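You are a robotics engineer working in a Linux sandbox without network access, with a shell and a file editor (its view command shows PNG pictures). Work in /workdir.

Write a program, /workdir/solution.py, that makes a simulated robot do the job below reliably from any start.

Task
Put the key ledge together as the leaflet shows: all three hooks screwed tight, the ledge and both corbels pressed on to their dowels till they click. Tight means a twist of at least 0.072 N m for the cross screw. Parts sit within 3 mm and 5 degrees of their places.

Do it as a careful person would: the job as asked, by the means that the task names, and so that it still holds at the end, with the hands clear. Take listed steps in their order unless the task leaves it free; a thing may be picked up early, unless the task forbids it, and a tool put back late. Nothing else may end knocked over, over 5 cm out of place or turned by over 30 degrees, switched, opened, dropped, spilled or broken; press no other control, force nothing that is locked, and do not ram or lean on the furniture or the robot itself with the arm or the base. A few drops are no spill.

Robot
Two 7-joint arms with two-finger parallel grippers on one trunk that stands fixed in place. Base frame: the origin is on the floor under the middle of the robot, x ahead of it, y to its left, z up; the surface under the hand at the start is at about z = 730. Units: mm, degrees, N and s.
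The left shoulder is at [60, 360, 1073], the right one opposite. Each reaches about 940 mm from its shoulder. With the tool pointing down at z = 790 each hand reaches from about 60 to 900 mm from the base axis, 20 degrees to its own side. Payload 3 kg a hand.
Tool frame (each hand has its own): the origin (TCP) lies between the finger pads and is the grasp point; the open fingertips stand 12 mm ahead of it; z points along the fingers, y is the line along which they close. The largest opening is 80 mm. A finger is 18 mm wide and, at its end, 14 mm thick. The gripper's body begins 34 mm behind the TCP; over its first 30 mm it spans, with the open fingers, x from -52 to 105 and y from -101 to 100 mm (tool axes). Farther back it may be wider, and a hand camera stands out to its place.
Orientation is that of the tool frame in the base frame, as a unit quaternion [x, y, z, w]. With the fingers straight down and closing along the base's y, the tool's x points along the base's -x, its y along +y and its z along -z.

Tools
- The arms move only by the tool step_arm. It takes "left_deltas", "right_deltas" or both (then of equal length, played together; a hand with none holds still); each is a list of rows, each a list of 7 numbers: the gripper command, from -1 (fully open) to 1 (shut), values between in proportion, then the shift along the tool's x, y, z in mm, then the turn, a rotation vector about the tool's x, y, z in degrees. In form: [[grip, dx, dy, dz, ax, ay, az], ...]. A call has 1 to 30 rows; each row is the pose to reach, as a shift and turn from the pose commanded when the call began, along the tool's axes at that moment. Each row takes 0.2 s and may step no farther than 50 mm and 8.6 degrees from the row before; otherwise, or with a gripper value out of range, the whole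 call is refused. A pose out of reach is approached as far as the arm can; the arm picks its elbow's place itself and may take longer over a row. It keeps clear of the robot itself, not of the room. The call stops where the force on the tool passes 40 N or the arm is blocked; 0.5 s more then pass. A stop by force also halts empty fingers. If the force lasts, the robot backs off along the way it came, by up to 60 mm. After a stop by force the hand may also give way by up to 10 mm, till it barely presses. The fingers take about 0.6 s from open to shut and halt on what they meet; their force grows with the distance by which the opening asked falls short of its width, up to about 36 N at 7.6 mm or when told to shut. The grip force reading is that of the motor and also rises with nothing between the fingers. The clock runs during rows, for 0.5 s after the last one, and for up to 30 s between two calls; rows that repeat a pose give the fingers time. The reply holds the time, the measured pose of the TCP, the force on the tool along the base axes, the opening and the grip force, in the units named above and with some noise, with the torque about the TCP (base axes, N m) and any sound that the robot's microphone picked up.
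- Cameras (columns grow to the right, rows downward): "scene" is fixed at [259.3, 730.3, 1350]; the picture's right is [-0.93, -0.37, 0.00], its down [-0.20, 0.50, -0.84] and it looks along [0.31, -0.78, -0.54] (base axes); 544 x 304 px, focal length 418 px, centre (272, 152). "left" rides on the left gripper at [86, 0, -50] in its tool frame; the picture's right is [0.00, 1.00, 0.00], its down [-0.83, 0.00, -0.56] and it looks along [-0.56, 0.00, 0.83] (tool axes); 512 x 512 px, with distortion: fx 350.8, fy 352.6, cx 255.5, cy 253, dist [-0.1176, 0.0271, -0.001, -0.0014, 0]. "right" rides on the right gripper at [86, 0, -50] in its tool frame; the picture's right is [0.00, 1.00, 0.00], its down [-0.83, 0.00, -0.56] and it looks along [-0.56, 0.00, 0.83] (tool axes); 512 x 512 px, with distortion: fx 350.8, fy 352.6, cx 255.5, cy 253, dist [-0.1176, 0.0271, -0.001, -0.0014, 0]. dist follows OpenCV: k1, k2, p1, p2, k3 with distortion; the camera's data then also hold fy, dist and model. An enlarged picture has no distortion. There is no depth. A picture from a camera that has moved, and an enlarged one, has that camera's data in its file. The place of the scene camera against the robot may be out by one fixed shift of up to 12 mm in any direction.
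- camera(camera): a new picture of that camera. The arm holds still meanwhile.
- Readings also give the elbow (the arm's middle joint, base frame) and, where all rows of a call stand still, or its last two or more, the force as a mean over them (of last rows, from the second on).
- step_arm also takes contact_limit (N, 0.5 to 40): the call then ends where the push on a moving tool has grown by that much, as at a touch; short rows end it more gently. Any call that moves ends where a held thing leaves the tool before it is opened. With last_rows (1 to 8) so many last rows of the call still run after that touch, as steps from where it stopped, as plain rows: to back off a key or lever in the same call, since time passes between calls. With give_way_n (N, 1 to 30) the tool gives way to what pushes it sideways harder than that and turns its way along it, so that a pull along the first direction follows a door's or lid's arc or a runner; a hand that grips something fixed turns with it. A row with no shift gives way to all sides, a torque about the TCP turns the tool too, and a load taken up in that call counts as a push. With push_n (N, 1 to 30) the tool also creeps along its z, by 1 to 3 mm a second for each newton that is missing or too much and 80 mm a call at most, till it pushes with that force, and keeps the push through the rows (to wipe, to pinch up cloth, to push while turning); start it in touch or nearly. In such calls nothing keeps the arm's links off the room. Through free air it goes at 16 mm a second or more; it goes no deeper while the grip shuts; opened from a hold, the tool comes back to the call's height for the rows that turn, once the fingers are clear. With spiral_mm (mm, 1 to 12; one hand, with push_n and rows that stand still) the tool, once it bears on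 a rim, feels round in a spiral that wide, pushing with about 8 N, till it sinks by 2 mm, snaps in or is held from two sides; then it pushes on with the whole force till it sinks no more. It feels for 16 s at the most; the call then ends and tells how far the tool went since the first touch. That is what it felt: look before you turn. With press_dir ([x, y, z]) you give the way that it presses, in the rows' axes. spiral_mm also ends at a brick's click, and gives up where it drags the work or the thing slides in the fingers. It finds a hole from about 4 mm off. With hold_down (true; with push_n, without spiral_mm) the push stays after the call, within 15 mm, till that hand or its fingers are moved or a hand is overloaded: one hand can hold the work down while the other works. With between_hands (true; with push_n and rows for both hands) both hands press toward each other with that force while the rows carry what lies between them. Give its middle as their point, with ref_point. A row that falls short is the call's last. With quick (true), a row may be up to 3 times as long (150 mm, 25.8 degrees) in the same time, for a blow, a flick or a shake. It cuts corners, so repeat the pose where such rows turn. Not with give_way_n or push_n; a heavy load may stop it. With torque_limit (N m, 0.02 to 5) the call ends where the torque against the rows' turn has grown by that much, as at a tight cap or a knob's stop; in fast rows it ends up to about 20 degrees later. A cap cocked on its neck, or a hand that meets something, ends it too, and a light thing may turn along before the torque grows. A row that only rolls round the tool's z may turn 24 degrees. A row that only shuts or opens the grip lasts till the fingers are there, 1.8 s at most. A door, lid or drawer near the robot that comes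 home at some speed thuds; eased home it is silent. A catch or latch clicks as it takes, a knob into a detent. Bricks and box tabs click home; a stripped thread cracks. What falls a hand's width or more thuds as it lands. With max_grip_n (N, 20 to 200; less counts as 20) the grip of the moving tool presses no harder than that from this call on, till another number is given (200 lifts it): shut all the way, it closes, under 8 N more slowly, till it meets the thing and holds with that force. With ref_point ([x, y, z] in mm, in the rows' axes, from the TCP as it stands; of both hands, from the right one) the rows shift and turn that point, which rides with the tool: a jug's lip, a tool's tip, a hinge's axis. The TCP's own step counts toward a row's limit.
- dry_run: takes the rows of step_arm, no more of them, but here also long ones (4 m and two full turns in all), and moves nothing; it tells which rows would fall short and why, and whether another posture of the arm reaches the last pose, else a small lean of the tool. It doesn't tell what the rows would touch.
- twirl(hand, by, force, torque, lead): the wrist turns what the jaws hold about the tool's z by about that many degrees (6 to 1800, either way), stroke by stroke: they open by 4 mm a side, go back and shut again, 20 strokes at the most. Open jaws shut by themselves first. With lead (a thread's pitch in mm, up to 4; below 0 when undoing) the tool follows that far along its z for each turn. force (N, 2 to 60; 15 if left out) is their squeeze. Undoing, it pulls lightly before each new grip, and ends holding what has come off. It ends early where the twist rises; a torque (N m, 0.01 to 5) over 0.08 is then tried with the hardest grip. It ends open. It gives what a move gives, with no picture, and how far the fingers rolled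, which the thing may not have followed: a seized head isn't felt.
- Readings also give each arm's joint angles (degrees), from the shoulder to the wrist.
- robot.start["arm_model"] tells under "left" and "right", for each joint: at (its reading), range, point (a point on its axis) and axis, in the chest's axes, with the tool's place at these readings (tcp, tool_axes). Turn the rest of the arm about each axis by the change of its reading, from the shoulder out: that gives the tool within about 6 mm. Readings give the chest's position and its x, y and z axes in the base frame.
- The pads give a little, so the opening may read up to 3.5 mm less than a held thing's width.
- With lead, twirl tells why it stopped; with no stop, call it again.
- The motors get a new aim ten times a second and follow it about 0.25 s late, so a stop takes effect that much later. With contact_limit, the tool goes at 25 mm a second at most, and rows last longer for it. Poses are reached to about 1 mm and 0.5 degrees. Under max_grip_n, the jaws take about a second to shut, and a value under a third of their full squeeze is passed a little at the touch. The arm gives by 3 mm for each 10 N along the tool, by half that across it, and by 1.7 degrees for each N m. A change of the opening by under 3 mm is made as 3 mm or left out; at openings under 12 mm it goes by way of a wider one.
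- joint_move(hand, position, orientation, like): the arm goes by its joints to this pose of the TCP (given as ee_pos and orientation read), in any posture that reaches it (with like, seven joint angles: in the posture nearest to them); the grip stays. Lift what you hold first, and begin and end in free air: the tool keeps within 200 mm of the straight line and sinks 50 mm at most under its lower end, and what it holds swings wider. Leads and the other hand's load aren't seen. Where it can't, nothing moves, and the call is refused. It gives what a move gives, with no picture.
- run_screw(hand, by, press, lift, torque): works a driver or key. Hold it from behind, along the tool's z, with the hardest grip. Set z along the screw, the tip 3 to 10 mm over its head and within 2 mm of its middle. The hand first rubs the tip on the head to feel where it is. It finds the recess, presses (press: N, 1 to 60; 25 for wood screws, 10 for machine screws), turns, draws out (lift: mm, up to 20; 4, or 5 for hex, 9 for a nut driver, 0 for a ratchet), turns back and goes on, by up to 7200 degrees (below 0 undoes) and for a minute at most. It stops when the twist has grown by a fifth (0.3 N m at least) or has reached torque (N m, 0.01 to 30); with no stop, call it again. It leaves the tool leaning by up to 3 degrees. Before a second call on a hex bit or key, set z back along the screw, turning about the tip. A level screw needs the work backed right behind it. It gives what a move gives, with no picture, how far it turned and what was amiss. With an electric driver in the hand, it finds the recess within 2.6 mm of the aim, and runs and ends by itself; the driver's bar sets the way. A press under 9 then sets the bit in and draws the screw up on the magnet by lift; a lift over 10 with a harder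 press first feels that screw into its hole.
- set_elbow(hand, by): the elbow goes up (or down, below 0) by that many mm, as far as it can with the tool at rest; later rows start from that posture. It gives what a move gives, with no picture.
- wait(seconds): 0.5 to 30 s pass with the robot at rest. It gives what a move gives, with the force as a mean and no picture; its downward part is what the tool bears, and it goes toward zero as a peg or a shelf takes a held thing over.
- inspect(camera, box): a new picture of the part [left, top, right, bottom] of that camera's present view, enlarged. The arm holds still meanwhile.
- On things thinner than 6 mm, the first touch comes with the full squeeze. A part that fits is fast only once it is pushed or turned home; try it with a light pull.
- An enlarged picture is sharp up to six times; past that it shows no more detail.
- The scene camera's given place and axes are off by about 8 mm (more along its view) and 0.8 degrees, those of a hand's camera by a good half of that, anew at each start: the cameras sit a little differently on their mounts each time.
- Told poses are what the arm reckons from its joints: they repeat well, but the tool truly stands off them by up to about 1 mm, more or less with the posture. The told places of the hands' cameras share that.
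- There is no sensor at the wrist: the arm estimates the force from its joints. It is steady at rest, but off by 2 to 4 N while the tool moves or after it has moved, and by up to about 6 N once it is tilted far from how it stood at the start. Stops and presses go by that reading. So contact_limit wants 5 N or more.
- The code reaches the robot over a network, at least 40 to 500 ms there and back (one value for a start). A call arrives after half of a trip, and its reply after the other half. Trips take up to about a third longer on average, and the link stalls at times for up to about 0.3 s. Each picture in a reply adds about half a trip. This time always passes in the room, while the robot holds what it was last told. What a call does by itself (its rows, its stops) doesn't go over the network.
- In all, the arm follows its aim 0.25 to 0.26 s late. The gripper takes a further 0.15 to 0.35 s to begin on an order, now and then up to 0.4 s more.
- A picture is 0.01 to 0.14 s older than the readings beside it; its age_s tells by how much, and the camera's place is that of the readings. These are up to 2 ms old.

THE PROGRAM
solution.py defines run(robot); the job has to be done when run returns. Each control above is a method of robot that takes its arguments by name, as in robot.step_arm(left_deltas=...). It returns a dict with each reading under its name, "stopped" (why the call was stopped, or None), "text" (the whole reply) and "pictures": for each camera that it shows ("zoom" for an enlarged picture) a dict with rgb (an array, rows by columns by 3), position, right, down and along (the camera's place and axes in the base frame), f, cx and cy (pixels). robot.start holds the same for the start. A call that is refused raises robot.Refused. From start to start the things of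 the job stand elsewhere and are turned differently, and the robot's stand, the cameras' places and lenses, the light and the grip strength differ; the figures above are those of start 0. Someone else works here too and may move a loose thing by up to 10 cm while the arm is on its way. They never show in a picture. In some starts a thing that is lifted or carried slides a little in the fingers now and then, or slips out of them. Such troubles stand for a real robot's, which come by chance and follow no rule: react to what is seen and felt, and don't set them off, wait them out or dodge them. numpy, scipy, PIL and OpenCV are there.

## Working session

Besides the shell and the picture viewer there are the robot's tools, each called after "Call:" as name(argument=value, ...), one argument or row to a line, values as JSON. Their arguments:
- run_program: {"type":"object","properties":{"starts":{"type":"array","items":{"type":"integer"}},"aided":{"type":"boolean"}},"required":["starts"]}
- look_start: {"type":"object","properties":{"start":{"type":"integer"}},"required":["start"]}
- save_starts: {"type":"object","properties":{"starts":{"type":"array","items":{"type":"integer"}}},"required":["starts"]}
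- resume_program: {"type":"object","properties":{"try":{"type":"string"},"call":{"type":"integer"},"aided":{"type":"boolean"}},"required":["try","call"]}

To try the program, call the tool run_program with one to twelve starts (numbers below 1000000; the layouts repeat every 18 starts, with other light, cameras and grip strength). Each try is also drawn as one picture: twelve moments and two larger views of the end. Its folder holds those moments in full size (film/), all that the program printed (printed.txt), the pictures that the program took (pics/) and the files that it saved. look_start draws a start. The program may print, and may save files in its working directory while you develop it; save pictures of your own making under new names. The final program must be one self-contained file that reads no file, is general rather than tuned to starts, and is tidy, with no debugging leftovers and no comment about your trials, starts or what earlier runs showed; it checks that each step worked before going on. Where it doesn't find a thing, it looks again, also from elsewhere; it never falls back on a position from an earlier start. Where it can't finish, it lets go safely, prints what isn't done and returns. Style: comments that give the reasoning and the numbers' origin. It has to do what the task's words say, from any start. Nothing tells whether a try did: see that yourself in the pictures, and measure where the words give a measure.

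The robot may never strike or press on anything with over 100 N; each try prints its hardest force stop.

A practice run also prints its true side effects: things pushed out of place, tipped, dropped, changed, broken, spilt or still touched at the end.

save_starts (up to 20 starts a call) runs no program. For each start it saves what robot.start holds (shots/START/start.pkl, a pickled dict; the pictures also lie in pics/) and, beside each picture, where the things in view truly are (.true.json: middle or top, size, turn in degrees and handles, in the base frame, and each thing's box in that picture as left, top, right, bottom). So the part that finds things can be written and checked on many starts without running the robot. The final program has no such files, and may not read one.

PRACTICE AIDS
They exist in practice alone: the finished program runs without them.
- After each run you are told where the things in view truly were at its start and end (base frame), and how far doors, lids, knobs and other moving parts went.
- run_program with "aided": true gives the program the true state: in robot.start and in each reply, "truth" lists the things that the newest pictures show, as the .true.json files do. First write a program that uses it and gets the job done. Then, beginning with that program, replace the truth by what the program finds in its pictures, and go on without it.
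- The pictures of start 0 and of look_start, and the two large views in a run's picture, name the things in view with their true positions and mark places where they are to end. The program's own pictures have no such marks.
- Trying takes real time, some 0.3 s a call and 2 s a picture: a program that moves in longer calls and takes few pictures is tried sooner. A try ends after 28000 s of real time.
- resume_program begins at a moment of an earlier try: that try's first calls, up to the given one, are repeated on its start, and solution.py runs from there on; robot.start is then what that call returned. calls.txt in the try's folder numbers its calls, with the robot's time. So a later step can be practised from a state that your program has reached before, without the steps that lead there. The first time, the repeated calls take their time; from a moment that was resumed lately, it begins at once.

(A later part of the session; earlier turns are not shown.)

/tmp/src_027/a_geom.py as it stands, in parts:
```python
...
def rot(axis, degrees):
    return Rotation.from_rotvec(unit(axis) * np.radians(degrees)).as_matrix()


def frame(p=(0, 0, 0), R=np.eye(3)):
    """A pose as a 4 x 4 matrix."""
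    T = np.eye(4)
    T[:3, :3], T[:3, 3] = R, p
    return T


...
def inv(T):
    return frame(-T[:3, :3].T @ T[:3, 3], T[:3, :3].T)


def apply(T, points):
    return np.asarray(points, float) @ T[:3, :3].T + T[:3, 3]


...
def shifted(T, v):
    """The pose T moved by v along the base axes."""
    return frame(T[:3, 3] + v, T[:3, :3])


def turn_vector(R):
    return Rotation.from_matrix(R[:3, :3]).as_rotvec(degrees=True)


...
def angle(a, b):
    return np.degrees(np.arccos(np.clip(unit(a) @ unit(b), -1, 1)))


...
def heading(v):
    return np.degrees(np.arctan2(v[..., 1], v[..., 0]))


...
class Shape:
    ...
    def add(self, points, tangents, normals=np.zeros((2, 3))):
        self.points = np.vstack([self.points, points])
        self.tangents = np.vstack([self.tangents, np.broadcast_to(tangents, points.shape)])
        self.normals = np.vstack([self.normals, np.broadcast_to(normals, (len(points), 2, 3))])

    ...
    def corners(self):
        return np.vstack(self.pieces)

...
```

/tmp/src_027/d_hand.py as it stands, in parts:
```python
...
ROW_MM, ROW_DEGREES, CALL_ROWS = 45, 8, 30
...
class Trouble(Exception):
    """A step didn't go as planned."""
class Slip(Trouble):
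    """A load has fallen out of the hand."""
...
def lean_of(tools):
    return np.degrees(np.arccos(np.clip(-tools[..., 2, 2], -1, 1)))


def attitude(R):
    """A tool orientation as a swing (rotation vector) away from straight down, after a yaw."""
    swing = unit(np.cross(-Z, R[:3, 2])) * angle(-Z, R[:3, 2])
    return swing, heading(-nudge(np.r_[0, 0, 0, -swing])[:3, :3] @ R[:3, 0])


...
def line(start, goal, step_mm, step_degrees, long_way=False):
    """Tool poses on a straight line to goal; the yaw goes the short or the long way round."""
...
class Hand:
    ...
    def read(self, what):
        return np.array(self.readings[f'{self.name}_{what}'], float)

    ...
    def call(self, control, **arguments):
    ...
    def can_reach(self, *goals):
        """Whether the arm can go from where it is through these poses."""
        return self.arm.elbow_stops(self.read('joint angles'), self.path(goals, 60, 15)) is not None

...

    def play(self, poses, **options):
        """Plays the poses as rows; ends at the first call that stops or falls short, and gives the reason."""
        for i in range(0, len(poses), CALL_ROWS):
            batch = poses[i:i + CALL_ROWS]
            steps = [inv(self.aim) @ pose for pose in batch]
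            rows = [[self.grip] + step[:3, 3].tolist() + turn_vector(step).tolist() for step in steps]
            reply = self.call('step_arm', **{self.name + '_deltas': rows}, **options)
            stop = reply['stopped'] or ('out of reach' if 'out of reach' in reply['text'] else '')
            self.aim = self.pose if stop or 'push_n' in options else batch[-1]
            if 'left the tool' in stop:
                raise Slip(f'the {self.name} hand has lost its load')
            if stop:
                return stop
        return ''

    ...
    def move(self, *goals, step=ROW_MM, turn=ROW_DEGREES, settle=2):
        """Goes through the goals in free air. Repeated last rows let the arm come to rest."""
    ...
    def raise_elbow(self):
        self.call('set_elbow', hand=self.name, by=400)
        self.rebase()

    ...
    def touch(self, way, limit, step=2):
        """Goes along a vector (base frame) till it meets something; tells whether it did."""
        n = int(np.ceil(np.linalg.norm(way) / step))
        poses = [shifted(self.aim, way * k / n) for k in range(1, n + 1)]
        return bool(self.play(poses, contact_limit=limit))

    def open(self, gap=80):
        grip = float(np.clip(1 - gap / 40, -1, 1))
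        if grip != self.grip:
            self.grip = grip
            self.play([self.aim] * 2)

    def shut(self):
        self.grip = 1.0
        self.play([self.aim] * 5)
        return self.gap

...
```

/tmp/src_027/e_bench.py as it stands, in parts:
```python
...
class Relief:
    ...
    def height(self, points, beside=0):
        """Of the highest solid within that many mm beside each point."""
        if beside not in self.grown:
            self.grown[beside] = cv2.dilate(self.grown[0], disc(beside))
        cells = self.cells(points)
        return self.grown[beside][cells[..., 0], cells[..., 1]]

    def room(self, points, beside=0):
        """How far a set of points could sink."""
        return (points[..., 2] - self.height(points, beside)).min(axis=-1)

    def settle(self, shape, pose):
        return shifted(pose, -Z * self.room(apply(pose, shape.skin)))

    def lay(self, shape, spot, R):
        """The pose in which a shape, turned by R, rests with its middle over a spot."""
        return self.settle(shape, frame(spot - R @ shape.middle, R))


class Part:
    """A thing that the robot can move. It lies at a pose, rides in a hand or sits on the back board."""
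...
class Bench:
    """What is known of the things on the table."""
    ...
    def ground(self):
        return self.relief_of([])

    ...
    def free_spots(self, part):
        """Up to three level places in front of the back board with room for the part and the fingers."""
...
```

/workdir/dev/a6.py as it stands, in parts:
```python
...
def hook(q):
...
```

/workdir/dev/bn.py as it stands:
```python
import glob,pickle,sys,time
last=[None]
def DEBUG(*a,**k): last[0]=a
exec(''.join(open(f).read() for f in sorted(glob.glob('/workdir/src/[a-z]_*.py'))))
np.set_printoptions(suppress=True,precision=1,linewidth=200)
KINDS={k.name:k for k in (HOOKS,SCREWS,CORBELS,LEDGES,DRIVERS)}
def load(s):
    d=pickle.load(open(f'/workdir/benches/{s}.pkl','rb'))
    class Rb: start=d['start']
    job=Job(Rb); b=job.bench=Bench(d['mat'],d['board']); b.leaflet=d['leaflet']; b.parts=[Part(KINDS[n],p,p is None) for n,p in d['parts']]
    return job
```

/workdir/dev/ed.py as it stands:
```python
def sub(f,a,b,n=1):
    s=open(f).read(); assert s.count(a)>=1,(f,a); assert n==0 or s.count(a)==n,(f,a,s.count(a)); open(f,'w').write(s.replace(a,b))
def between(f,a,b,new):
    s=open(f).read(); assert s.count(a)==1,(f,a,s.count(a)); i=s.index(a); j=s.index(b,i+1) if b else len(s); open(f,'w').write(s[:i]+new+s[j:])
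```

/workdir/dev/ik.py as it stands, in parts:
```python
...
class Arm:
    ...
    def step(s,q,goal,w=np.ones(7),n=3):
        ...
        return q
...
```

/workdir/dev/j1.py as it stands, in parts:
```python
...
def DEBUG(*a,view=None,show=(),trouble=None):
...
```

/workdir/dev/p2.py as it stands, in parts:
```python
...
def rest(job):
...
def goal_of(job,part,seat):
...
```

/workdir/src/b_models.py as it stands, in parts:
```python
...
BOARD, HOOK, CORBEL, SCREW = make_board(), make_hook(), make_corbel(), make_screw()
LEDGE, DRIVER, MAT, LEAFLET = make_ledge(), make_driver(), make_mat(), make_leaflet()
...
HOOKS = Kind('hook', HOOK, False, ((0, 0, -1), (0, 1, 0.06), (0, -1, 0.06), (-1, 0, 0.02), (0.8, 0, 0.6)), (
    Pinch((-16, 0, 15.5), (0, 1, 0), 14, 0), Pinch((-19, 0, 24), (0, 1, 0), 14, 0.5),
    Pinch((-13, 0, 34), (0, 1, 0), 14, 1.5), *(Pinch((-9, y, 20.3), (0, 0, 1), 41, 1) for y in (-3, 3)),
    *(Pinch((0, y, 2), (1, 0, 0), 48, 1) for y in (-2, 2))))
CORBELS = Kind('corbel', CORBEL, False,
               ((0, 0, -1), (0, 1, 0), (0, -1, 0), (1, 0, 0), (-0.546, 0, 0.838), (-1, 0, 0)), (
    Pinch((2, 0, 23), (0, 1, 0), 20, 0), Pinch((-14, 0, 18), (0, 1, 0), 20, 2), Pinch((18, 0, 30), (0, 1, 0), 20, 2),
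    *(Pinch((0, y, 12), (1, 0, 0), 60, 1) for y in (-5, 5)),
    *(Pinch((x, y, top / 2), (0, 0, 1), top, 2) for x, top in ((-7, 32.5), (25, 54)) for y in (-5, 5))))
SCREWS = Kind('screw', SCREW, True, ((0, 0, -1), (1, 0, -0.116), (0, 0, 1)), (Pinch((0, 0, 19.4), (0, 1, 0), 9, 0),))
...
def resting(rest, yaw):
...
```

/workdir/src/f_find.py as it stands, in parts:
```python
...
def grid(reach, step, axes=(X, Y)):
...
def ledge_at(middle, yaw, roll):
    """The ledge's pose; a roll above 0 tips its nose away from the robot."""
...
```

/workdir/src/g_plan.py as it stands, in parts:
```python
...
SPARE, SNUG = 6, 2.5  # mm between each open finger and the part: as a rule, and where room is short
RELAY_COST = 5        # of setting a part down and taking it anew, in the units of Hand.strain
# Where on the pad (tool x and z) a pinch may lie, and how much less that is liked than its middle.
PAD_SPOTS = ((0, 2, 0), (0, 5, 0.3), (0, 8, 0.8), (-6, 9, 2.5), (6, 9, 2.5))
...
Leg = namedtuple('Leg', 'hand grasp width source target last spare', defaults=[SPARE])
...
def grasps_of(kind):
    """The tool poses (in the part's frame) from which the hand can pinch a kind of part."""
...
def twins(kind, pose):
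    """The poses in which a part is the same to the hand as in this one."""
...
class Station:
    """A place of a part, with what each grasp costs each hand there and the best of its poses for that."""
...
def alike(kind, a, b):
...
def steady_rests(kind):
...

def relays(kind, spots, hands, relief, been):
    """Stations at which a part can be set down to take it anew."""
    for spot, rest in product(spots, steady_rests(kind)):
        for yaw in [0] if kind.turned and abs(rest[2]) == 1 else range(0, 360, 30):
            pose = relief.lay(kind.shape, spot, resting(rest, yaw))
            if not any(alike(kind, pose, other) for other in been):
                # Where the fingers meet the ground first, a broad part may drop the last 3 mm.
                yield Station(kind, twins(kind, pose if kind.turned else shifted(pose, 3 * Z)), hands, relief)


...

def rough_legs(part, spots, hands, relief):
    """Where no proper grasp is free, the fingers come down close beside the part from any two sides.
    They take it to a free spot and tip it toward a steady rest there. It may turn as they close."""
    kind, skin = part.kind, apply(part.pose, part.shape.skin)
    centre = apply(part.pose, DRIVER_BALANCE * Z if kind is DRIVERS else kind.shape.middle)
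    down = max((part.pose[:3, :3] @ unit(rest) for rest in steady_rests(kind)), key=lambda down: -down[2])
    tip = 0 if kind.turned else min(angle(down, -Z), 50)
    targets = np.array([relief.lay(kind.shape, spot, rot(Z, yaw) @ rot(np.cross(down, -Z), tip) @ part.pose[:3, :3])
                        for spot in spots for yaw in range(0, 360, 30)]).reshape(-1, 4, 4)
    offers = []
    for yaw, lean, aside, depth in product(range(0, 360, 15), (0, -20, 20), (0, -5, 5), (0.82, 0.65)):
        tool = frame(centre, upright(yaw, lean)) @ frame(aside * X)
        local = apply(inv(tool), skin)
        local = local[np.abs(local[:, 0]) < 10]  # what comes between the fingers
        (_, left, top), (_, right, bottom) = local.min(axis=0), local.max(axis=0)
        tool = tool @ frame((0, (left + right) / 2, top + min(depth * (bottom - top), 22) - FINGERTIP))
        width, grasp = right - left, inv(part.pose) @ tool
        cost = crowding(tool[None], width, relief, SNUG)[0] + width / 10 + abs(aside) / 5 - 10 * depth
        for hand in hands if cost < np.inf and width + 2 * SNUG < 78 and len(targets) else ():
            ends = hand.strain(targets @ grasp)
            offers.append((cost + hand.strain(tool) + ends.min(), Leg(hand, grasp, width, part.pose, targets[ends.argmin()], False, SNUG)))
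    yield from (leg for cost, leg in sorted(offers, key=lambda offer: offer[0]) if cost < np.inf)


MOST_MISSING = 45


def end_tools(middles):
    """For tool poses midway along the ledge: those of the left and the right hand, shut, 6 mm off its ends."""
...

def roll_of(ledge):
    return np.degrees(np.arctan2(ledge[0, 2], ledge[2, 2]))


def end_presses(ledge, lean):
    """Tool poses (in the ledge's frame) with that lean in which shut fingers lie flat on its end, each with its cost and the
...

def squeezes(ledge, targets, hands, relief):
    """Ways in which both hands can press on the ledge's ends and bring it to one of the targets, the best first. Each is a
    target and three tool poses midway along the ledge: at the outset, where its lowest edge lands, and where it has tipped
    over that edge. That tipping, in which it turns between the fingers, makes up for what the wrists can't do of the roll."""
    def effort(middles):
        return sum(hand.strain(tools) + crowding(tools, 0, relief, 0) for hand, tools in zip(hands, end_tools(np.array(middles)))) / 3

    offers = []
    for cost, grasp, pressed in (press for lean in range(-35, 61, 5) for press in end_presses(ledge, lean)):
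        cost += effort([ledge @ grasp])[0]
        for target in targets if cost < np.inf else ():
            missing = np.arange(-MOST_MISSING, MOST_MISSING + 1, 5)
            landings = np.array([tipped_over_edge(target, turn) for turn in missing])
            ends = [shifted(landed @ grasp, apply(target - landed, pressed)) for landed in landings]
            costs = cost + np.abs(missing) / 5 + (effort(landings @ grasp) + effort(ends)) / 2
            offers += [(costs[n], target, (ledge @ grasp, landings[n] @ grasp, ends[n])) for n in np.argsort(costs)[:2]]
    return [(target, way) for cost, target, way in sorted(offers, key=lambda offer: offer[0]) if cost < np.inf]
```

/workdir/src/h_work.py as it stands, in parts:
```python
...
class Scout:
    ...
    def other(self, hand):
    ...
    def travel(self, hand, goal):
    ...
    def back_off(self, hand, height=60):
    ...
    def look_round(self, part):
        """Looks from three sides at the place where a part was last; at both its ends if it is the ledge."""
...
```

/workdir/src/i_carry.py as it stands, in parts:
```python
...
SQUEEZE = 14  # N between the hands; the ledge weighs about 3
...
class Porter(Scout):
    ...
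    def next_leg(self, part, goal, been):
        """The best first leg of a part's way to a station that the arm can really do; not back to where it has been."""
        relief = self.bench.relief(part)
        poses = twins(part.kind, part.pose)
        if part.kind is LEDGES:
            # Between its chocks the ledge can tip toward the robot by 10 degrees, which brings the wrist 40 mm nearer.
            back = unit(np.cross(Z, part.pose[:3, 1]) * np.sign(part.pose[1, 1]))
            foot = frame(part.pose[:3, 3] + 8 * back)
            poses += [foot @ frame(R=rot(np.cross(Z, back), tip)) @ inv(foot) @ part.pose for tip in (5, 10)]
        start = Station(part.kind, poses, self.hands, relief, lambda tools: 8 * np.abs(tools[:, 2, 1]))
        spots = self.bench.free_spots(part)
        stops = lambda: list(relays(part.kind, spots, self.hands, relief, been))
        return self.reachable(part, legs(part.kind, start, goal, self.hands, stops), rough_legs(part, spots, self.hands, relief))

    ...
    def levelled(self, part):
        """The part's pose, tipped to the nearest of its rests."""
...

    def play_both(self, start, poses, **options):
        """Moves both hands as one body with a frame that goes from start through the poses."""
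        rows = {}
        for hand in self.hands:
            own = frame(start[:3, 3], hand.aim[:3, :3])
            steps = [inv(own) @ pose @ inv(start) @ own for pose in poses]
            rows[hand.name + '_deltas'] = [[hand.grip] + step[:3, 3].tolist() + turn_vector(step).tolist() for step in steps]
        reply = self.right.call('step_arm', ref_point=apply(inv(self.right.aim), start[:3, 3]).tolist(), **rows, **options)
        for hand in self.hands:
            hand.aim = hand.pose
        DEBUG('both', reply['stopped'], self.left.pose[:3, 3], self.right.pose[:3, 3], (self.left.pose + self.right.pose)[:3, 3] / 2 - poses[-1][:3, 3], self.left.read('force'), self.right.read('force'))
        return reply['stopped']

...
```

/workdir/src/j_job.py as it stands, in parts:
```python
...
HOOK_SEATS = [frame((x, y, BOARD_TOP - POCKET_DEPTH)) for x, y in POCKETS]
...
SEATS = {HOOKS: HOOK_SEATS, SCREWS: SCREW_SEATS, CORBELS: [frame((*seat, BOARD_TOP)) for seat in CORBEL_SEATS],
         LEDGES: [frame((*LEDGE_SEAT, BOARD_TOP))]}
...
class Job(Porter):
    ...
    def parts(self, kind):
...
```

```bash
cd /workdir && cp -r src /tmp/src_0055 && cat > /tmp/e1.py <<'EOF'
exec(open('dev/ed.py').read())
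f='src/g_plan.py'
sub(f,"MOST_MISSING = 45\n\n\n","")
sub(f,"def squeezes(ledge, targets, hands, relief):","def squeezes(ledge, targets, most_tip, hands, relief):")
sub(f,"np.arange(-MOST_MISSING, MOST_MISSING + 1, 5)","np.arange(-most_tip, most_tip + 1, 5)")
sub(f,'''def roll_of(ledge):
    return np.degrees(np.arctan2(ledge[0, 2], ledge[2, 2]))


''','')
f='src/i_carry.py'
between(f,"    def play_both(",None,'''    def carry_between(self, *goals, step, first=0):
        """Moves both hands through the goals as one body while they press toward each other.
        Rows that stand still at first let the squeeze build up; it lasts from call to call."""
        start = frame((self.left.aim + self.right.aim)[:3, 3] / 2, self.right.aim[:3, :3])
        poses = [start] * first + [pose for a, b in zip((start,) + goals, goals) for pose in line(a, b, step, 7)]
        rows = {}
        for hand in self.hands:
            own = frame(start[:3, 3], hand.aim[:3, :3])
            rows[hand.name + '_deltas'] = [hand.row(inv(own) @ pose @ inv(start) @ own) for pose in poses[:CALL_ROWS]]
        reply = self.right.call('step_arm', ref_point=apply(inv(self.right.aim), start[:3, 3]).tolist(),
                                between_hands=True, push_n=SQUEEZE, **rows)
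        for hand in self.hands:
            hand.aim = hand.pose
        DEBUG('both', reply['stopped'], len(poses), self.left.pose[:3, 3], self.right.pose[:3, 3], (self.left.pose + self.right.pose)[:3, 3] / 2 - poses[-1][:3, 3], self.left.read('force'), self.right.read('force'))
        if 'left the tool' in (reply['stopped'] or ''):
            raise Slip('the ledge has fallen from between the hands')

    def ledge_ways(self, ledge, wishes):
        """Ways for both hands to set the ledge down with a roll, tipping it by no more than
        some degrees at the end; wishes are pairs of these. Each way is its target and the hands' stops."""
        bench = self.bench
        relief = bench.relief(ledge)
        for roll, most_tip in wishes:
            # Lying, it needs room for leaning hands; standing, it also fits between the back board and the chocks.
            around = grid(250, 5) * (0.36 if roll > 0 else 0.15, 1, 0)
            spots = apply(bench.mat, [(x, y, 0) for y in (0, -60, 60) for x in range(-200, -300, -15)])
            spots = [min(spots, key=lambda spot: (relief.height(spot + around) > bench.mat[2, 3] - 5).sum())]
            targets = [relief.lay(LEDGE, spot, rot(Z, heading(bench.mat[:, 0])) @ rot(Y, roll))
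                       for spot in spots + ([] if roll else [apply(bench.mat, 85 * X)])]
            targets = [target for target in targets if apply(target, LEDGE.corners)[:, 2].min() < bench.mat[2, 3] + 2]
            for target, (start, landed, tipped) in squeezes(ledge.pose, targets, most_tip, self.hands, relief)[:60]:
                # Even if it swings between the hands, the ledge passes over what lies between here and there.
                way = np.linspace(start[:3, 3], landed[:3, 3], 9)[:, None] + grid(240, 8) * (0.2, 1, 0)
                level = min(relief.height(way).max(), bench.mat[2, 3] + 75) + 65
                up, over = (frame(np.r_[pose[:2, 3], level], pose[:3, :3]) for pose in (start, landed))
                stops = np.array([up, start, up, over, landed, tipped])
                if all(hand.can_reach(*tools) for hand, tools in zip(self.hands, end_tools(stops))):
                    yield target, stops[1:]

    def turn_ledge(self, ledge, wishes):
        """Both hands press on the ledge's ends and set it down in the first of the wished ways that they can."""
        target, stops = next(self.ledge_ways(ledge, wishes), (None, None))
        if target is None:
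            raise Trouble("the hands can't get at the ledge's ends")
        start, up, over, landed, tipped = stops
        DEBUG('squeeze', (inv(ledge.pose) @ start)[:3, 3], attitude(start)[0], attitude(stops[-1])[0], target[2, :3], target[:3, 3], (stops[-1] - stops[-2])[:3, 3])
        for hand, tool in zip(self.hands, end_tools(start)):
            hand.shut()
            self.travel(hand, shifted(tool, 45 * Z))
            hand.raise_elbow()
            hand.move(shifted(tool, 30 * Z))
            if hand.touch(-30 * Z, 8, 4) and hand.pose[2, 3] - tool[2, 3] > 3:
                raise Trouble('the fingers met something beside the ledge')
            hand.move(tool @ frame(-4 * hand.side * Y))
        ledge.lost = True
        self.carry_between(shifted(start, 8 * Z), up, step=25, first=5)
        self.carry_between(over, shifted(landed, 8 * Z), step=30)
        self.carry_between(shifted(landed, -2 * Z), shifted(tipped, -2 * Z), step=3)
        ledge.pose = target
        for hand in self.hands:
            hand.move(hand.aim @ frame(12 * hand.side * Y), step=6)
        for hand in self.hands:
            self.back_off(hand)
            hand.open()
        self.look_round(ledge)

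    def stand_up(self, ledge):
        """One hand can't stand a lying ledge up, for a finger would end under its foot. It rights itself from
        some 15 degrees. Where the two hands can't turn it that far at once, they first lay it where there is room."""
        for _ in range(4):
            if ledge.lost:
                break
            if angle(ledge.pose[:3, 2], Z) < 25:
                return
            in_front = apply(inv(self.bench.mat) @ ledge.pose, LEDGE.middle)[0] < MAT.corners[:, 0].min()
            self.turn_ledge(ledge, [(0, 15)] + [(np.copysign(90, ledge.pose[0, 2]), 45)] * (not in_front) + [(0, 45)])
        raise Trouble("the ledge doesn't stand up")
''')
f='src/d_hand.py'
sub(f,'''            steps = [inv(self.aim) @ pose for pose in batch]
            rows = [[self.grip] + step[:3, 3].tolist() + turn_vector(step).tolist() for step in steps]
''','''            rows = [self.row(inv(self.aim) @ pose) for pose in batch]
''')
sub(f,'''    def play(self, poses, **options):''','''    def row(self, step):
        return [self.grip] + step[:3, 3].tolist() + turn_vector(step).tolist()

    def play(self, poses, **options):''')
EOF
python3 /tmp/e1.py && cat > /tmp/p3.py <<'EOF'
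exec(open('/workdir/dev/p2.py').read().split("if __name__")[0])
cases=pickle.load(open('benches/ledges.pkl','rb'))
for s,t,mid,roll in ((0,386,(800.1,-36.5,751.7),118),(1,548,(766.9,67,766.4),-57),(2,462,(738.1,17,762.3),95),(3,339,(791.1,67.5,758.3),69),(9,321,(816.6,-82.4,766.6),-57)):
    o=next(o for o in cases if o['s']==s and round(o['t'])==t)
    job=load(0); b=job.bench=Bench(o['mat'],o['board']); b.leaflet=o['leaflet']; rest(job)
    left={k:list(v) for k,v in SEATS.items()}
    for n,p,l,s_ in o['parts']:
        b.parts.append(Part(KINDS[n],p,False)); k=KINDS[n]
        if k in (HOOKS,SCREWS,CORBELS): b.parts[-1].seat=left[k].pop()
    L=b.parts[0]; L.lost=False
    for pose in (ledge_at(mid,0,roll), b.ground().settle(LEDGE,ledge_at(apply(b.mat,(-110,0,0)),5,90)), b.ground().settle(LEDGE,ledge_at(apply(b.mat,(-110,0,0)),-5,-90))):
      L.pose=pose; print('start',s,b.mat[:3,3],apply(pose,LEDGE.middle),pose[2,:3])
      for k in range(3):
        in_front = apply(inv(b.mat) @ L.pose, LEDGE.middle)[0] < MAT.corners[:, 0].min()
        t0=time.time(); w=next(job.ledge_ways(L,[(0, 15)] + [(np.copysign(90, L.pose[0, 2]), 45)] * (not in_front) + [(0, 45)]),None)
        if w is None: print('   NONE'); break
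        tg,st=w; print('   ',(inv(L.pose)@st[0])[:3,3],attitude(st[0])[0],attitude(st[-1])[0],(st[-1]-st[-2])[:3,3],'target',tg[2,:3],tg[:3,3],round(time.time()-t0,1))
        L.pose=tg
        if tg[2,2]>0.9: break
EOF
timeout 400 python3 /tmp/p3.py
```

```text
start 0 [645.2 -33.8 737.8] [800.1 -36.5 751.7] [-0.9  0.  -0.5]
   NONE
start 0 [645.2 -33.8 737.8] [535.2 -33.7 754.9] [-1.  0.  0.]
    [-6.  0. 46.] [ 0. -0.  0.] [ 0. -0.  0.] [0. 0. 0.] target [-1.  0.  0.] [351.2 -33.6 737.8] 1.8
    [-8.  0. 54.] [ 0. 50. -0.] [ -0. -30.   0.] [-9.2  0.  -1.1] target [0. 0. 1.] [730.2 -33.8 737.9] 0.6
start 0 [645.2 -33.8 737.8] [535.2 -33.7 761.8] [1. 0. 0.]
    [ 4.  0. 46.] [ -1.7 -19.9   0. ] [ 0. 60. -0.] [ 8.  -0.  -0.8] target [0. 0. 1.] [445.2 -33.7 729.8] 1.2
start 1 [695.7  67.6 737.6] [766.9  67.  766.4] [0.8 0.  0.5]
    [ 6.  0. 46.] [ 0.  5. -0.] [-0.1 62.   0. ] [0. 0. 0.] target [0. 0. 1.] [495.7  67.3 729.6] 0.6
start 1 [695.7  67.6 737.6] [585.7  67.4 763.1] [-1.  0.  0.]
    [-2.  0. 58.] [-3.5 39.8  0. ] [  0.1 -35.    0. ] [-14.8  -0.   -0.2] target [0. 0. 1.] [780.7  67.7 737.6] 1.0
start 1 [695.7  67.6 737.6] [585.7  67.4 762.4] [1. 0. 0.]
    [ 4.  0. 46.] [ -1.7 -19.9   0. ] [-0.1 60.   0. ] [ 8.   0.  -0.8] target [0. 0. 1.] [495.7  67.3 729.6] 1.0
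start 2 [645.   17.4 737.7] [738.1  17.  762.3] [-1.   0.  -0.1]
    [-6.  0. 46.] [ 0.  5. -0.] [-0. -0.  0.] [0. 0. 0.] target [-1.  0.  0.] [351.   17.4 737.7] 1.4
    [-8. -0. 50.] [ 0. 45. -0.] [ -0. -30.   0.] [-12.7   0.   -1.1] target [0. 0. 1.] [730.   17.4 737.8] 0.6
start 2 [645.   17.4 737.7] [535.   17.4 760. ] [-1.  0.  0.]
    [-4.  0. 54.] [-3.5 39.8  0. ] [ -0. -35.   0.] [-13.8   0.   -0.5] target [0. 0. 1.] [730.   17.4 737.8] 1.0
start 2 [645.   17.4 737.7] [535.   17.4 761.9] [1. 0. 0.]
    [ 4. -0. 46.] [ -1.3 -14.9   0. ] [ 0. 60. -0.] [12.  -0.  -0.6] target [0. 0. 1.] [445.   17.4 729.7] 1.6
start 3 [695.3  66.5 737.7] [791.1  67.5 758.3] [-0.9  0.   0.4]
    [-6.  0. 46.] [  0. -20.   0.] [-0.  1.  0.] [0. 0. 0.] target [-1.  0.  0.] [401.3  66.2 737.7] 1.3
    [-8.  0. 54.] [-0.1 50.   0. ] [  0. -30.   0.] [-9.2 -0.  -1.1] target [0. 0. 1.] [780.3  66.6 737.7] 0.6
start 3 [695.3  66.5 737.7] [585.3  66.4 760.3] [-1.  0.  0.]
    [-2. -0. 58.] [-3.5 39.8  0. ] [  0. -35.   0.] [-14.8  -0.   -0.2] target [0. 0. 1.] [780.3  66.6 737.7] 1.0
start 3 [695.3  66.5 737.7] [585.3  66.4 762.3] [1. 0. 0.]
    [ 4.  0. 46.] [ -1.7 -19.9   0. ] [-0.1 60.   0. ] [ 8.   0.  -0.8] target [0. 0. 1.] [495.3  66.3 729.7] 1.0
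start 9 [745.4 -82.8 737.8] [816.6 -82.4 766.6] [0.8 0.  0.5]
    [ 6.  0. 54.] [  0. -10.   0.] [ 0. 47. -0.] [0. 0. 0.] target [0. 0. 1.] [545.4 -82.8 729.8] 0.5
start 9 [745.4 -82.8 737.8] [635.4 -82.8 763.1] [-1.  0.  0.]
    [-6.  0. 54.] [-3.5 39.8  0. ] [ -0. -35.   0.] [-13.8   0.   -0.7] target [0. 0. 1.] [830.4 -82.8 737.8] 0.9
start 9 [745.4 -82.8 737.8] [635.4 -82.8 761.6] [1. 0. 0.]
    [ 4.  0. 50.] [ -2.6 -29.9   0. ] [ 0. 60. -0.] [0. 0. 0.] target [0. 0. 1.] [545.4 -82.8 729.8] 0.8
```

```bash
cd /workdir && W=220 dev/lg.sh 027 15 | grep -E "leg|TROUBLE|put|TRUE|found|unreach" | cut -c1-260 | head -70
```

```text
t92 found screw [600.19 48.44 750.95] [0.01 0.01 1.]
t103 found screw [568.04 103.45 751.07] [0. 0. 1.]
t115 found screw [553.02 165.42 750.97] [0. -0. 1.]
t115 found hook [530.34 21.88 758.96] [-0. 0. 1.]
t130 found corbel [524.21 275.04 764.56] [-0.18 0.14 0.97]
t130 found hook [792.8 364.89 756.97] [0.24 -0.17 0.96]
t130 found hook [518.62 -117.83 755.36] [-0.19 0.11 0.98]
t130 found corbel [623.89 342.24 765.53] [0. -0. 1.]
t142 leg left True 6 14 25.95 18.85 [-19.35 0. 25.97]
t162 TROUBLE the left hand has lost its load 
 TRUE hook(710,449,757)y-32t103 hook(519,-118,755)y119t12 hook(530,22,758)y104t0 screw(568,103,749)y-49t0 ledge(815,17,772)y-90t0 screw(600,48,749)y-111t0 corbel(524,275,763)y127t13 corbel(624,342,765)y77t0 screw(553,165
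t176 found hook [737.89 436.51 738.2] [-0.01 1. -0.06]
t176 leg left True 6 14 0.15 11.59 [-19. 0. 26.]
 TRUE hook(738,437,738)y45t93 hook(519,-118,755)y119t12 hook(670,18,774)y-90t0 screw(568,103,749)y-49t0 ledge(815,17,772)y-90t0 screw(600,48,749)y-111t0 corbel(524,275,763)y127t13 corbel(624,342,765)y77t0 screw(553,165,7
t224 leg left False 6 48 3.46 3.43 [-0. 7. 2.]
t259 put hook [-0.11 -0.29 -3.35] [-1.2 -0.4 1.9]
t263 leg right False 6 48 3.43 3.43 [-0. 7. 2.]
t298 put hook [0.36 -0.19 -3.03] [0.9 2.5 -1.4]
t301 leg right False 6 48 3.43 3.43 [-0. 7. 2.]
t328 put hook [0.07 0.26 -2.45] [0.9 1.6 -0.7]
t332 leg right False 6 48 3.43 3.43 [-0. 7. 2.]
t351 TROUBLE the right hand has lost its load 
 TRUE hook(460,30,738)y92t93 hook(519,-118,755)y119t12 hook(670,18,774)y-90t0 screw(568,103,749)y-49t0 ledge(815,17,772)y-90t0 screw(600,48,749)y-111t0 corbel(524,275,763)y127t13 corbel(624,342,765)y77t0 screw(553,165,74
t367 found hook [460.39 30.29 738.13] [-0.01 1. -0.06]
t367 leg right True 6 14 12.68 11.75 [-16. 0. 20.5]
 TRUE hook(460,30,738)y91t93 hook(670,-77,774)y-90t0 hook(670,18,774)y-90t0 screw(568,103,749)y-49t0 ledge(815,17,772)y-90t0 screw(600,48,749)y-111t0 corbel(524,275,763)y127t13 corbel(624,342,765)y77t0 screw(553,165,749)
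t410 leg right False 6 48 3.32 3.43 [-0. 7. 2.]
t439 put hook [0.07 -0.14 -3.48] [0.8 1.4 -0.4]
t442 leg right False 6 48 3.43 3.43 [-0. 7. 2.]
t471 put hook [0.09 0.03 -2.88] [0.6 2.8 1.8]
t474 leg right False 6 48 3.43 3.43 [-0. 7. 2.]
t503 put hook [0.19 -0.36 -2.81] [1.3 2.1 1.1]
t507 leg right False 6 48 3.43 3.43 [-0. 7. 2.]
t537 put hook [-0.72 0.13 -3.39] [1. 0.8 0.9]
t540 leg right False 6 48 3.43 3.43 [-0. 7. 2.]
t560 TROUBLE the right hand has lost its load 
 TRUE hook(413,-72,738)y32t93 hook(670,-77,774)y-90t0 hook(670,18,774)y-90t0 screw(568,103,749)y-49t0 ledge(815,17,772)y-90t0 screw(600,48,749)y-111t0 corbel(524,275,763)y127t13 corbel(624,342,765)y77t0 screw(553,165,749
t576 found hook [413.11 -72.35 738.24] [-0.02 1. -0.04]
t576 leg right False 6 48 2.63 3.43 [-0. 7. 2.]
t611 put hook [-0.22 -0.12 -3.28] [0.4 1.7 -0.4]
t614 leg right False 6 48 3.43 3.43 [-0. 7. 2.]
t645 put hook [0.17 0.28 -3.19] [1.5 0.7 1.8]
t648 leg right False 6 48 3.43 3.43 [-0. 7. 2.]
t679 put hook [-0.3 0.15 -2.67] [1. 1.5 0.2]
t682 leg right False 6 48 3.43 3.43 [-0. 7. 2.]
t712 put hook [-0.06 -0.37 -3.05] [0.3 2.3 -0.6]
t715 leg right False 6 48 3.43 3.43 [-0. 7. 2.]
t746 put hook [-0.19 -0.08 -3.64] [0.2 2.3 1.]
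t749 leg right False 6 48 3.43 3.43 [-0. 7. 2.]
t781 put hook [0.23 0.24 -3.17] [1.1 2.3 1.1]
t784 leg right False 6 48 3.43 3.43 [-0. 7. 2.]
t812 put hook [-0.16 0.23 -2.89] [-0.4 2.1 0.8]
t815 TROUBLE the hook couldn't be turned as needed 
 TRUE hook(404,76,738)y60t93 hook(670,-77,774)y-90t0 hook(670,18,774)y-90t0 screw(568,103,749)y-49t0 ledge(815,17,772)y-90t0 screw(600,48,749)y-111t0 corbel(524,275,763)y127t13 corbel(624,342,765)y77t0 screw(553,165,749)
t842 leg right False 6 48 3.43 3.43 [-0. 7. 2.]
t878 put hook [-0.41 0.1 -3.15] [0.4 1.8 0.4]
t881 leg right False 6 48 3.43 3.43 [-0. 7. 2.]
t910 put hook [0.31 -0.71 -3.3] [0.4 1.3 2.3]
t913 leg right False 6 48 3.43 3.43 [-0. 7. 2.]
t940 put hook [-0.06 0.19 -2.66] [0.5 1.9 0.5]
t944 leg right False 6 48 3.43 3.43 [-0. 7. 2.]
t972 put hook [0.32 0.21 -3.32] [0.1 1.2 0.7]
t976 leg right False 6 48 3.43 3.43 [-0. 7. 2.]
t1003 put hook [-0.46 0.24 -3.06] [0.8 1.3 0.8]
t1006 leg right False 6 48 3.43 3.43 [-0. 7. 2.]
t1034 put hook [-0.05 -0.14 -3.43] [1. 1.9 0.6]
t1037 leg right False 6 48 3.43 3.43 [-0. 7. 2.]
t1066 put hook [0.4 0.16 -3.39] [0.5 1.4 1.1]
t1069 TROUBLE the hook couldn't be turned as needed 
 TRUE hook(404,76,738)y30t93 hook(670,-77,774)y-90t0 hook(670,18,774)y-90t0 screw(568,103,749)y-49t0 ledge(815,17,772)y-90t0 screw(600,48,749)y-111t0 corbel(524,275,763)y127t13 corbel(624,342,765)y77t0 screw(553,165,749)
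```

```bash
cd /workdir && ls benches; cat > /tmp/p4.py <<'EOF'
exec(open('/workdir/dev/p2.py').read().split("if __name__")[0])
def trace(job,part,seat):
    goal=goal_of(job,part,seat); been=[]; txt=''; t0=time.time()
    for i in range(7):
        been.append(part.pose)
        try: leg=job.next_leg(part,goal,been)
        except Trouble as e: txt+='FAIL'; break
        txt+=f"{leg.hand.name[0]}w{leg.width:.0f}:{lean_of(leg.source@leg.grasp):.0f}/{lean_of(leg.target@leg.grasp):.0f}"+('' if leg.last else f"@{leg.target[0,3]:.0f},{leg.target[1,3]:.0f}{'*'*(leg.spare!=SPARE)}> ")
        if leg.last: break
        part.pose=leg.target; part.pose=job.bench.ground().settle(part.shape,job.levelled(part))
    else: txt+='LOOP'
    return txt+f' ({time.time()-t0:.1f}s)'
if __name__=='__main__':
  job=load(15); rest(job); hook=job.parts(HOOKS)[0]
  for r in (1,2):
    for yaw in range(0,360,60):
        hook.pose=job.bench.ground().lay(HOOK,np.array([420,60,740.]),resting(HOOKS.rests[r],yaw))
        print(r,yaw,trace(job,hook,HOOK_SEATS[0]@frame(R=rot(Y,-6)@rot(X,-10))),flush=True)
EOF
timeout 300 python3 /tmp/p4.py
```

```text
0.pkl
1.pkl
10.pkl
11.pkl
14.pkl
15.pkl
2.pkl
3.pkl
5.pkl
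6.pkl
8.pkl
9.pkl
ledges.pkl
rv_026_25.pkl
1 0 rw48:3/3@388,-8> rw48:3/3@395,-16> rw48:3/3@388,-83> rw48:3/3@388,67> rw48:3/3@395,59> rw48:3/3@405,-18> rw48:3/3@385,77> LOOP (31.2s)
1 60 rw48:3/3@388,-8> rw48:3/3@395,-16> rw48:3/3@388,-83> rw48:3/3@388,67> rw48:3/3@395,59> rw48:3/3@405,-18> rw48:3/3@405,57> LOOP (29.5s)
1 120 rw48:3/3@388,-8> rw48:3/3@395,-16> rw48:3/3@388,-83> rw48:3/3@388,67> rw48:3/3@395,59> rw48:3/3@405,-18> rw48:3/3@405,57> LOOP (32.3s)
1 180 rw48:3/3@388,67> rw48:3/3@388,-8> rw48:3/3@395,-16> rw48:3/3@388,-83> rw48:3/3@395,59> rw48:3/3@405,-18> rw48:3/3@405,57> LOOP (31.8s)
1 240 rw48:3/3@388,67> rw48:3/3@388,-8> rw48:3/3@395,-16> rw48:3/3@388,-83> rw48:3/3@395,59> rw48:3/3@405,-18> rw48:3/3@405,57> LOOP (34.8s)
1 300 rw48:3/3@388,-8> rw48:3/3@395,-16> rw48:3/3@388,-83> rw48:3/3@395,59> rw48:3/3@405,-18> rw48:3/3@405,57> rw48:3/3@385,77> LOOP (47.0s)
2 0 rw48:3/3@405,22> rw48:3/3@423,12> rw48:3/3@415,20> rw48:3/3@423,-63> rw48:3/3@423,87> rw48:3/3@415,95> rw48:3/3@405,-53> LOOP (40.5s)
2 60 rw48:3/3@405,22> rw48:3/3@423,12> rw48:3/3@415,20> rw48:3/3@423,-63> rw48:3/3@405,97> rw48:3/3@423,87> rw48:3/3@415,95> LOOP (40.2s)
```

```bash
cd /workdir && cat > /tmp/e2.py <<'EOF'
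exec(open('dev/ed.py').read())
f='src/g_plan.py'
between(f,"def relays(","def rough_legs(",'''def slantedness(tools):
    """With one finger lower than the other, the closing pads shove a loose part about."""
    return 8 * np.abs(tools[:, 2, 1])


def relays(kind, spots, hands, relief, been):
    """Places at which a part can be set down to take it anew: a station to arrive at and one to leave from."""
    for spot, rest in product(spots, steady_rests(kind)):
        for yaw in [0] if kind.turned and abs(rest[2]) == 1 else range(0, 360, 30):
            pose = relief.lay(kind.shape, spot, resting(rest, yaw))
            if not any(alike(kind, pose, other) for other in been):
                leave = Station(kind, twins(kind, pose), hands, relief, slantedness)
                if leave.costs.min() < np.inf:
                    # Where the fingers meet the ground first, a broad part may drop the last 3 mm.
                    yield Station(kind, twins(kind, pose if kind.turned else shifted(pose, 3 * Z)), hands, relief), leave


def legs(kind, start, goal, hands, get_relays):
    """First legs of the ways from start to goal, the best first. The relays are worked out only if no direct way is easy."""
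    grasps = grasps_of(kind)
    easy = (start.costs + grasps.costs + goal.costs).min() < RELAY_COST + 3
    arrivals, departures = zip((goal, goal), *([] if easy else get_relays()))
    arrive, leave = (np.array([station.costs for station in stations]) for stations in (arrivals, departures))
    rest = np.r_[0, np.full(len(arrive) - 1, np.inf)]  # the cost of the way on from each station
    for _ in range(3):
        onward = (arrive + rest[:, None, None]).min(axis=0)
        rest[1:] = RELAY_COST + (leave[1:] + grasps.costs + onward).min(axis=(1, 2))
    onward = arrive + rest[:, None, None]
    totals = start.costs + grasps.costs + onward.min(axis=0)
    for h, g in zip(*np.unravel_index(np.argsort(totals, axis=None), totals.shape)):
        if totals[h, g] == np.inf:
            return
        station = arrivals[onward[:, h, g].argmin()]
        yield Leg(hands[h], grasps.tools[g], grasps.widths[g], start.pose(h, g), station.pose(h, g), station is goal)


''')
f='src/i_carry.py'
sub(f,"relief, lambda tools: 8 * np.abs(tools[:, 2, 1]))","relief, slantedness)")
sub(f,"stops = lambda: list(relays(part.kind, spots, self.hands, relief, been))","stops = partial(relays, part.kind, spots, self.hands, relief, been)")
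EOF
python3 /tmp/e2.py; timeout 280 python3 /tmp/p4.py
```

```text
1 0 rw9:0/0@405,-18*> rw9:0/0@405,-18*> rw9:0/0@405,-18*> rw9:0/0@405,-18*> rw9:0/0@405,-18*> rw9:0/0@405,-18*> rw9:0/0@405,-18*> LOOP (80.3s)
1 60 rw9:0/0@423,-8*> rw9:0/0@423,-8*> rw9:0/0@423,-8*> rw9:0/0@423,-8*> rw9:0/0@423,-8*> rw9:0/0@423,-8*> rw9:0/0@423,-8*> LOOP (76.8s)
1 120 rw9:0/0@423,12*> rw9:0/0@423,12*> rw9:0/0@423,12*> rw9:0/0@423,12*> rw9:0/0@423,12*> rw9:0/0@423,12*> rw9:0/0@423,12*> LOOP (70.1s)
```

```bash
cd /workdir && timeout 200 python3 dev/p2.py 14 & cd /workdir; cat > /tmp/p5.py <<'EOF'
exec(open('/tmp/p4.py').read().split("if __name__")[0])
job=load(15); rest(job); hook=job.parts(HOOKS)[0]
hook.pose=job.bench.ground().lay(HOOK,np.array([420,60,740.]),resting(HOOKS.rests[1],0))
relief=job.bench.relief(hook); G=grasps_of(HOOKS)
print(job.bench.mat[:3,3],job.bench.free_spots(hook))
for spot in job.bench.free_spots(hook)[:1]+[np.array([500.,-250,740])]:
  for r in range(4):
    for up in (0,3):
        out={}
        for yaw in range(0,360,30):
            pose=shifted(relief.lay(HOOK,spot,resting(HOOKS.rests[r],yaw)),up*Z)
            st=Station(HOOKS,[pose],job.hands,relief)
            ok=st.costs.min(axis=0)<np.inf
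            for g in np.nonzero(ok)[0]:
                t=pose@G.tools[g]; lean=round(np.degrees(np.arcsin(t[2,0])))
                out.setdefault(G.widths[g],set()).add(lean)
        print(spot,r,up,{k:(min(v),max(v)) for k,v in out.items()})
EOF
timeout 200 python3 /tmp/p5.py; wait
```

```text
Traceback (most recent call last):
  File "/tmp/p5.py", line 1, in <module>
    exec(open('/tmp/p4.py').read().split("if __name__")[0])
    ~~~~^^^^^^^^^^^^^^^^^^^^^^^^^^^^^^^^^^^^^^^^^^^^^^^^^^^
  File "<string>", line 1
    exec(open('/workdir/dev/p2.py').read().split("
                                                 ^
SyntaxError: unterminated string literal (detected at line 1)
Traceback (most recent call last):
  File "/workdir/dev/p2.py", line 20, in <module>
    part,seat=job.next_part(kind,0); goal=goal_of(job,part,seat); been=[]; txt=kind.name[0]+':'
              ~~~~~~~~~~~~~^^^^^^^^
  File "<string>", line 2029, in next_part
Trouble: no loose corbel is in sight
```

```bash
cd /workdir && python3 - <<'EOF'
s=open('/tmp/p4.py').read()
a=s.index('def trace'); b=s.index("if __name__=='__main__'")
p=open('dev/p2.py').read()
open('dev/pl.py','w').write(p[:p.index("if __name__")]+s[a:b])
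open('/tmp/p4.py','w').write("exec(open('/workdir/dev/pl.py').read())\n"+s[b:])
s=open('/tmp/p5.py').read().split('\n',1)[1]
open('/tmp/p5.py','w').write("exec(open('/workdir/dev/pl.py').read())\n"+s)
EOF
cat > /tmp/p6.py <<'EOF'
exec(open('/workdir/dev/pl.py').read())
job=load(14); rest(job)
for hook in job.parts(HOOKS):
    if hook.pose is not None: print(hook.pose[2,:3],hook.pose[:3,3],trace(job,hook,HOOK_SEATS[0]@frame(R=rot(Y,-6)@rot(X,-10))),flush=True)
EOF
timeout 100 python3 /tmp/p6.py & timeout 200 python3 /tmp/p5.py; wait
```

```text
[695.2  17.2 738.1] [array([405.2,   2. , 738.1]), array([405.3, -73. , 738.1]), array([405.2,  77. , 738.1])]
[405.2   2.  738.1] 0 0 {np.int64(14): (-40, 70)}
[405.2   2.  738.1] 0 3 {np.int64(14): (-50, 70), np.int64(48): (-30, 50)}
[405.2   2.  738.1] 1 0 {np.int64(41): (-30, 50), np.int64(48): (-37, 57)}
[405.2   2.  738.1] 1 3 {np.int64(41): (-30, 50), np.int64(48): (-37, 57)}
[405.2   2.  738.1] 2 0 {np.int64(41): (-30, 50), np.int64(48): (-37, 57)}
[405.2   2.  738.1] 2 3 {np.int64(41): (-30, 50), np.int64(48): (-37, 57)}
[405.2   2.  738.1] 3 0 {np.int64(14): (-31, 51), np.int64(41): (-30, 50)}
[405.2   2.  738.1] 3 3 {np.int64(14): (-31, 51), np.int64(41): (-40, 60)}
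[ 500. -250.  740.] 0 0 {np.int64(14): (-40, 70)}
[ 500. -250.  740.] 0 3 {np.int64(14): (-50, 70), np.int64(48): (-30, 50)}
[ 500. -250.  740.] 1 0 {np.int64(41): (-30, 50), np.int64(48): (-37, 57)}
[ 500. -250.  740.] 1 3 {np.int64(41): (-30, 50), np.int64(48): (-37, 57)}
[ 500. -250.  740.] 2 0 {np.int64(41): (-30, 50), np.int64(48): (-37, 57)}
[ 500. -250.  740.] 2 3 {np.int64(41): (-30, 50), np.int64(48): (-37, 57)}
[ 500. -250.  740.] 3 0 {np.int64(14): (-31, 51), np.int64(41): (-30, 50)}
[ 500. -250.  740.] 3 3 {np.int64(14): (-31, 51), np.int64(41): (-40, 60)}
[ 0.   1.  -0.1] [510.7 186.6 739. ] rw41:29/60@586,139> rw14:31/60@406,-74> rw14:0/12 (19.0s)
[-0. -0.  1.] [603.  315.5 738.4] lw14:0/12 (0.1s)
[ 0.3 -0.1  0.9] [539.2  43.1 739.5] rw14:21/12 (0.1s)
```

```bash
cd /workdir && cat > /tmp/p5.py <<'EOF'
exec(open('/workdir/dev/pl.py').read())
job=load(15); rest(job); hook=job.parts(HOOKS)[0]
hook.pose=job.bench.ground().lay(HOOK,np.array([420,60,740.]),resting(HOOKS.rests[1],0))
relief=job.bench.relief(hook); G=grasps_of(HOOKS)
goal=goal_of(job,hook,HOOK_SEATS[0]@frame(R=rot(Y,-6)@rot(X,-10)))
spots=job.bench.free_spots(hook)
for spot in spots[:1]+[np.array([480.,-250,740]),np.array([560.,-260,740])]:
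    R={}
    for r in range(4):
        a=[];l=[]
        for yaw in range(0,360,30):
            pose=relief.lay(HOOK,spot,resting(HOOKS.rests[r],yaw))
            l.append(Station(HOOKS,[pose],job.hands,relief,slantedness).costs); a.append(Station(HOOKS,[shifted(pose,3*Z)],job.hands,relief).costs)
        R[r]=np.min(a,axis=0),np.min(l,axis=0)
    print(spot)
    for r in range(4):
        print('  from',r,[round((R[r][1]+G.costs+R[q][0]).min(),1) for q in range(4)],'goal',(R[r][1]+G.costs+goal.costs).min())
EOF
timeout 200 python3 /tmp/p5.py
```

```text
[405.2   2.  738.1]
  from 0 [np.float64(0.0), np.float64(inf), np.float64(inf), np.float64(7.5)] goal 0.867717349673311
  from 1 [np.float64(inf), np.float64(1.3), np.float64(inf), np.float64(inf)] goal inf
  from 2 [np.float64(inf), np.float64(inf), np.float64(1.3), np.float64(inf)] goal inf
  from 3 [np.float64(8.1), np.float64(inf), np.float64(inf), np.float64(1.2)] goal 11.400125658370982
[ 480. -250.  740.]
  from 0 [np.float64(0.0), np.float64(inf), np.float64(inf), np.float64(7.5)] goal 0.867717349673311
  from 1 [np.float64(inf), np.float64(1.3), np.float64(inf), np.float64(inf)] goal inf
  from 2 [np.float64(inf), np.float64(inf), np.float64(1.3), np.float64(inf)] goal inf
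  from 3 [np.float64(8.1), np.float64(inf), np.float64(inf), np.float64(1.2)] goal 11.689885718898584
[ 560. -260.  740.]
  from 0 [np.float64(0.0), np.float64(inf), np.float64(inf), np.float64(7.9)] goal 0.867717349673311
  from 1 [np.float64(15.1), np.float64(1.3), np.float64(inf), np.float64(8.3)] goal inf
  from 2 [np.float64(15.1), np.float64(inf), np.float64(1.3), np.float64(7.5)] goal inf
  from 3 [np.float64(8.6), np.float64(8.4), np.float64(7.0), np.float64(1.2)] goal 11.452585423893476
```

```bash
cd /workdir && cat > /tmp/e3.py <<'EOF'
exec(open('dev/ed.py').read())
f='src/g_plan.py'
between(f,"def relays(","def legs(",'''def relays(kind, spots, hands, relief, been):
    """Places at which a part can be set down to take it anew: a station to arrive at and one to leave from."""
    for spot, rest in product(spots, steady_rests(kind)):
        for yaw in [0] if kind.turned and abs(rest[2]) == 1 else range(0, 360, 30):
            R = resting(rest, yaw)
            pose = relief.lay(kind.shape, spot, R)
            if any(alike(kind, pose, other) for other in been):
                continue
            leave = Station(kind, twins(kind, pose), hands, relief, slantedness)
            # Where the fingers meet the ground first, a broad part may drop the last 3 mm.
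            yield Station(kind, twins(kind, pose if kind.turned else shifted(pose, 3 * Z)), hands, relief), leave
            if not kind.turned and rest == kind.rests[0]:
                # On flat ground the hand can't tip a full 90 degrees; from 18 degrees a part falls on to its foot.
                tipped = [shifted(relief.lay(kind.shape, spot, R @ rot(X, tip)), 2 * Z) for tip in (-18, 18)]
                yield Station(kind, tipped, hands, relief, lambda tools: TIPPED_COST), leave


''')
sub(f,"# Where on the pad","TIPPED_COST = 3\n# Where on the pad")
EOF
python3 /tmp/e3.py; timeout 200 python3 /tmp/p4.py & cd /workdir; cat > /tmp/p6.py <<'EOF'
exec(open('/workdir/dev/pl.py').read())
for s in (14,6,8):
  job=load(s); rest(job)
  for hook in job.parts(HOOKS)+job.parts(CORBELS):
    if hook.pose is not None and hook.pose[2,2]<0.5: print(s,hook.kind.name,hook.pose[2,:3],hook.pose[:3,3],trace(job,hook,HOOK_SEATS[0]@frame(R=rot(Y,-6)@rot(X,-10)) if hook.kind is HOOKS else SEATS[CORBELS][0]),flush=True)
EOF
timeout 100 python3 /tmp/p6.py; wait
```

```text
1 0 lw48:23/52@402,-3> rw14:0/12 (12.6s)
14 hook [ 0.   1.  -0.1] [510.7 186.6 739. ] lw48:23/52@402,-79> rw14:0/12 (12.8s)
1 60 lw48:23/52@402,-3> rw14:0/12 (12.4s)
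6 corbel [-0.  1. -0.] [703.6 208.2 741.7] lw60:30/42@351,-6> lw20:0/0 (14.2s)
1 120 rw48:23/52@402,7> rw14:0/12 (11.7s)
1 180 rw48:23/52@402,7> rw14:0/12 (11.7s)
8 corbel [0. 1. 0.] [809.3 221.4 739.3] lw54:1/0@331,-16> lw60:30/42@359,65> lw20:0/0 (28.6s)
1 240 rw48:23/52@402,7> rw14:0/12 (12.5s)
1 300 lw48:23/52@402,-3> rw14:0/12 (11.9s)
2 0 rw48:23/52@411,-1> rw14:0/12 (11.8s)
2 60 rw48:23/52@411,-1> rw14:0/12 (12.4s)
2 120 lw48:23/52@411,5> rw14:0/12 (11.8s)
2 180 lw48:23/52@411,5> rw14:0/12 (11.2s)
2 240 lw48:23/52@411,5> rw14:0/12 (10.9s)
2 300 rw48:23/52@411,-1> rw14:0/12 (10.8s)
```

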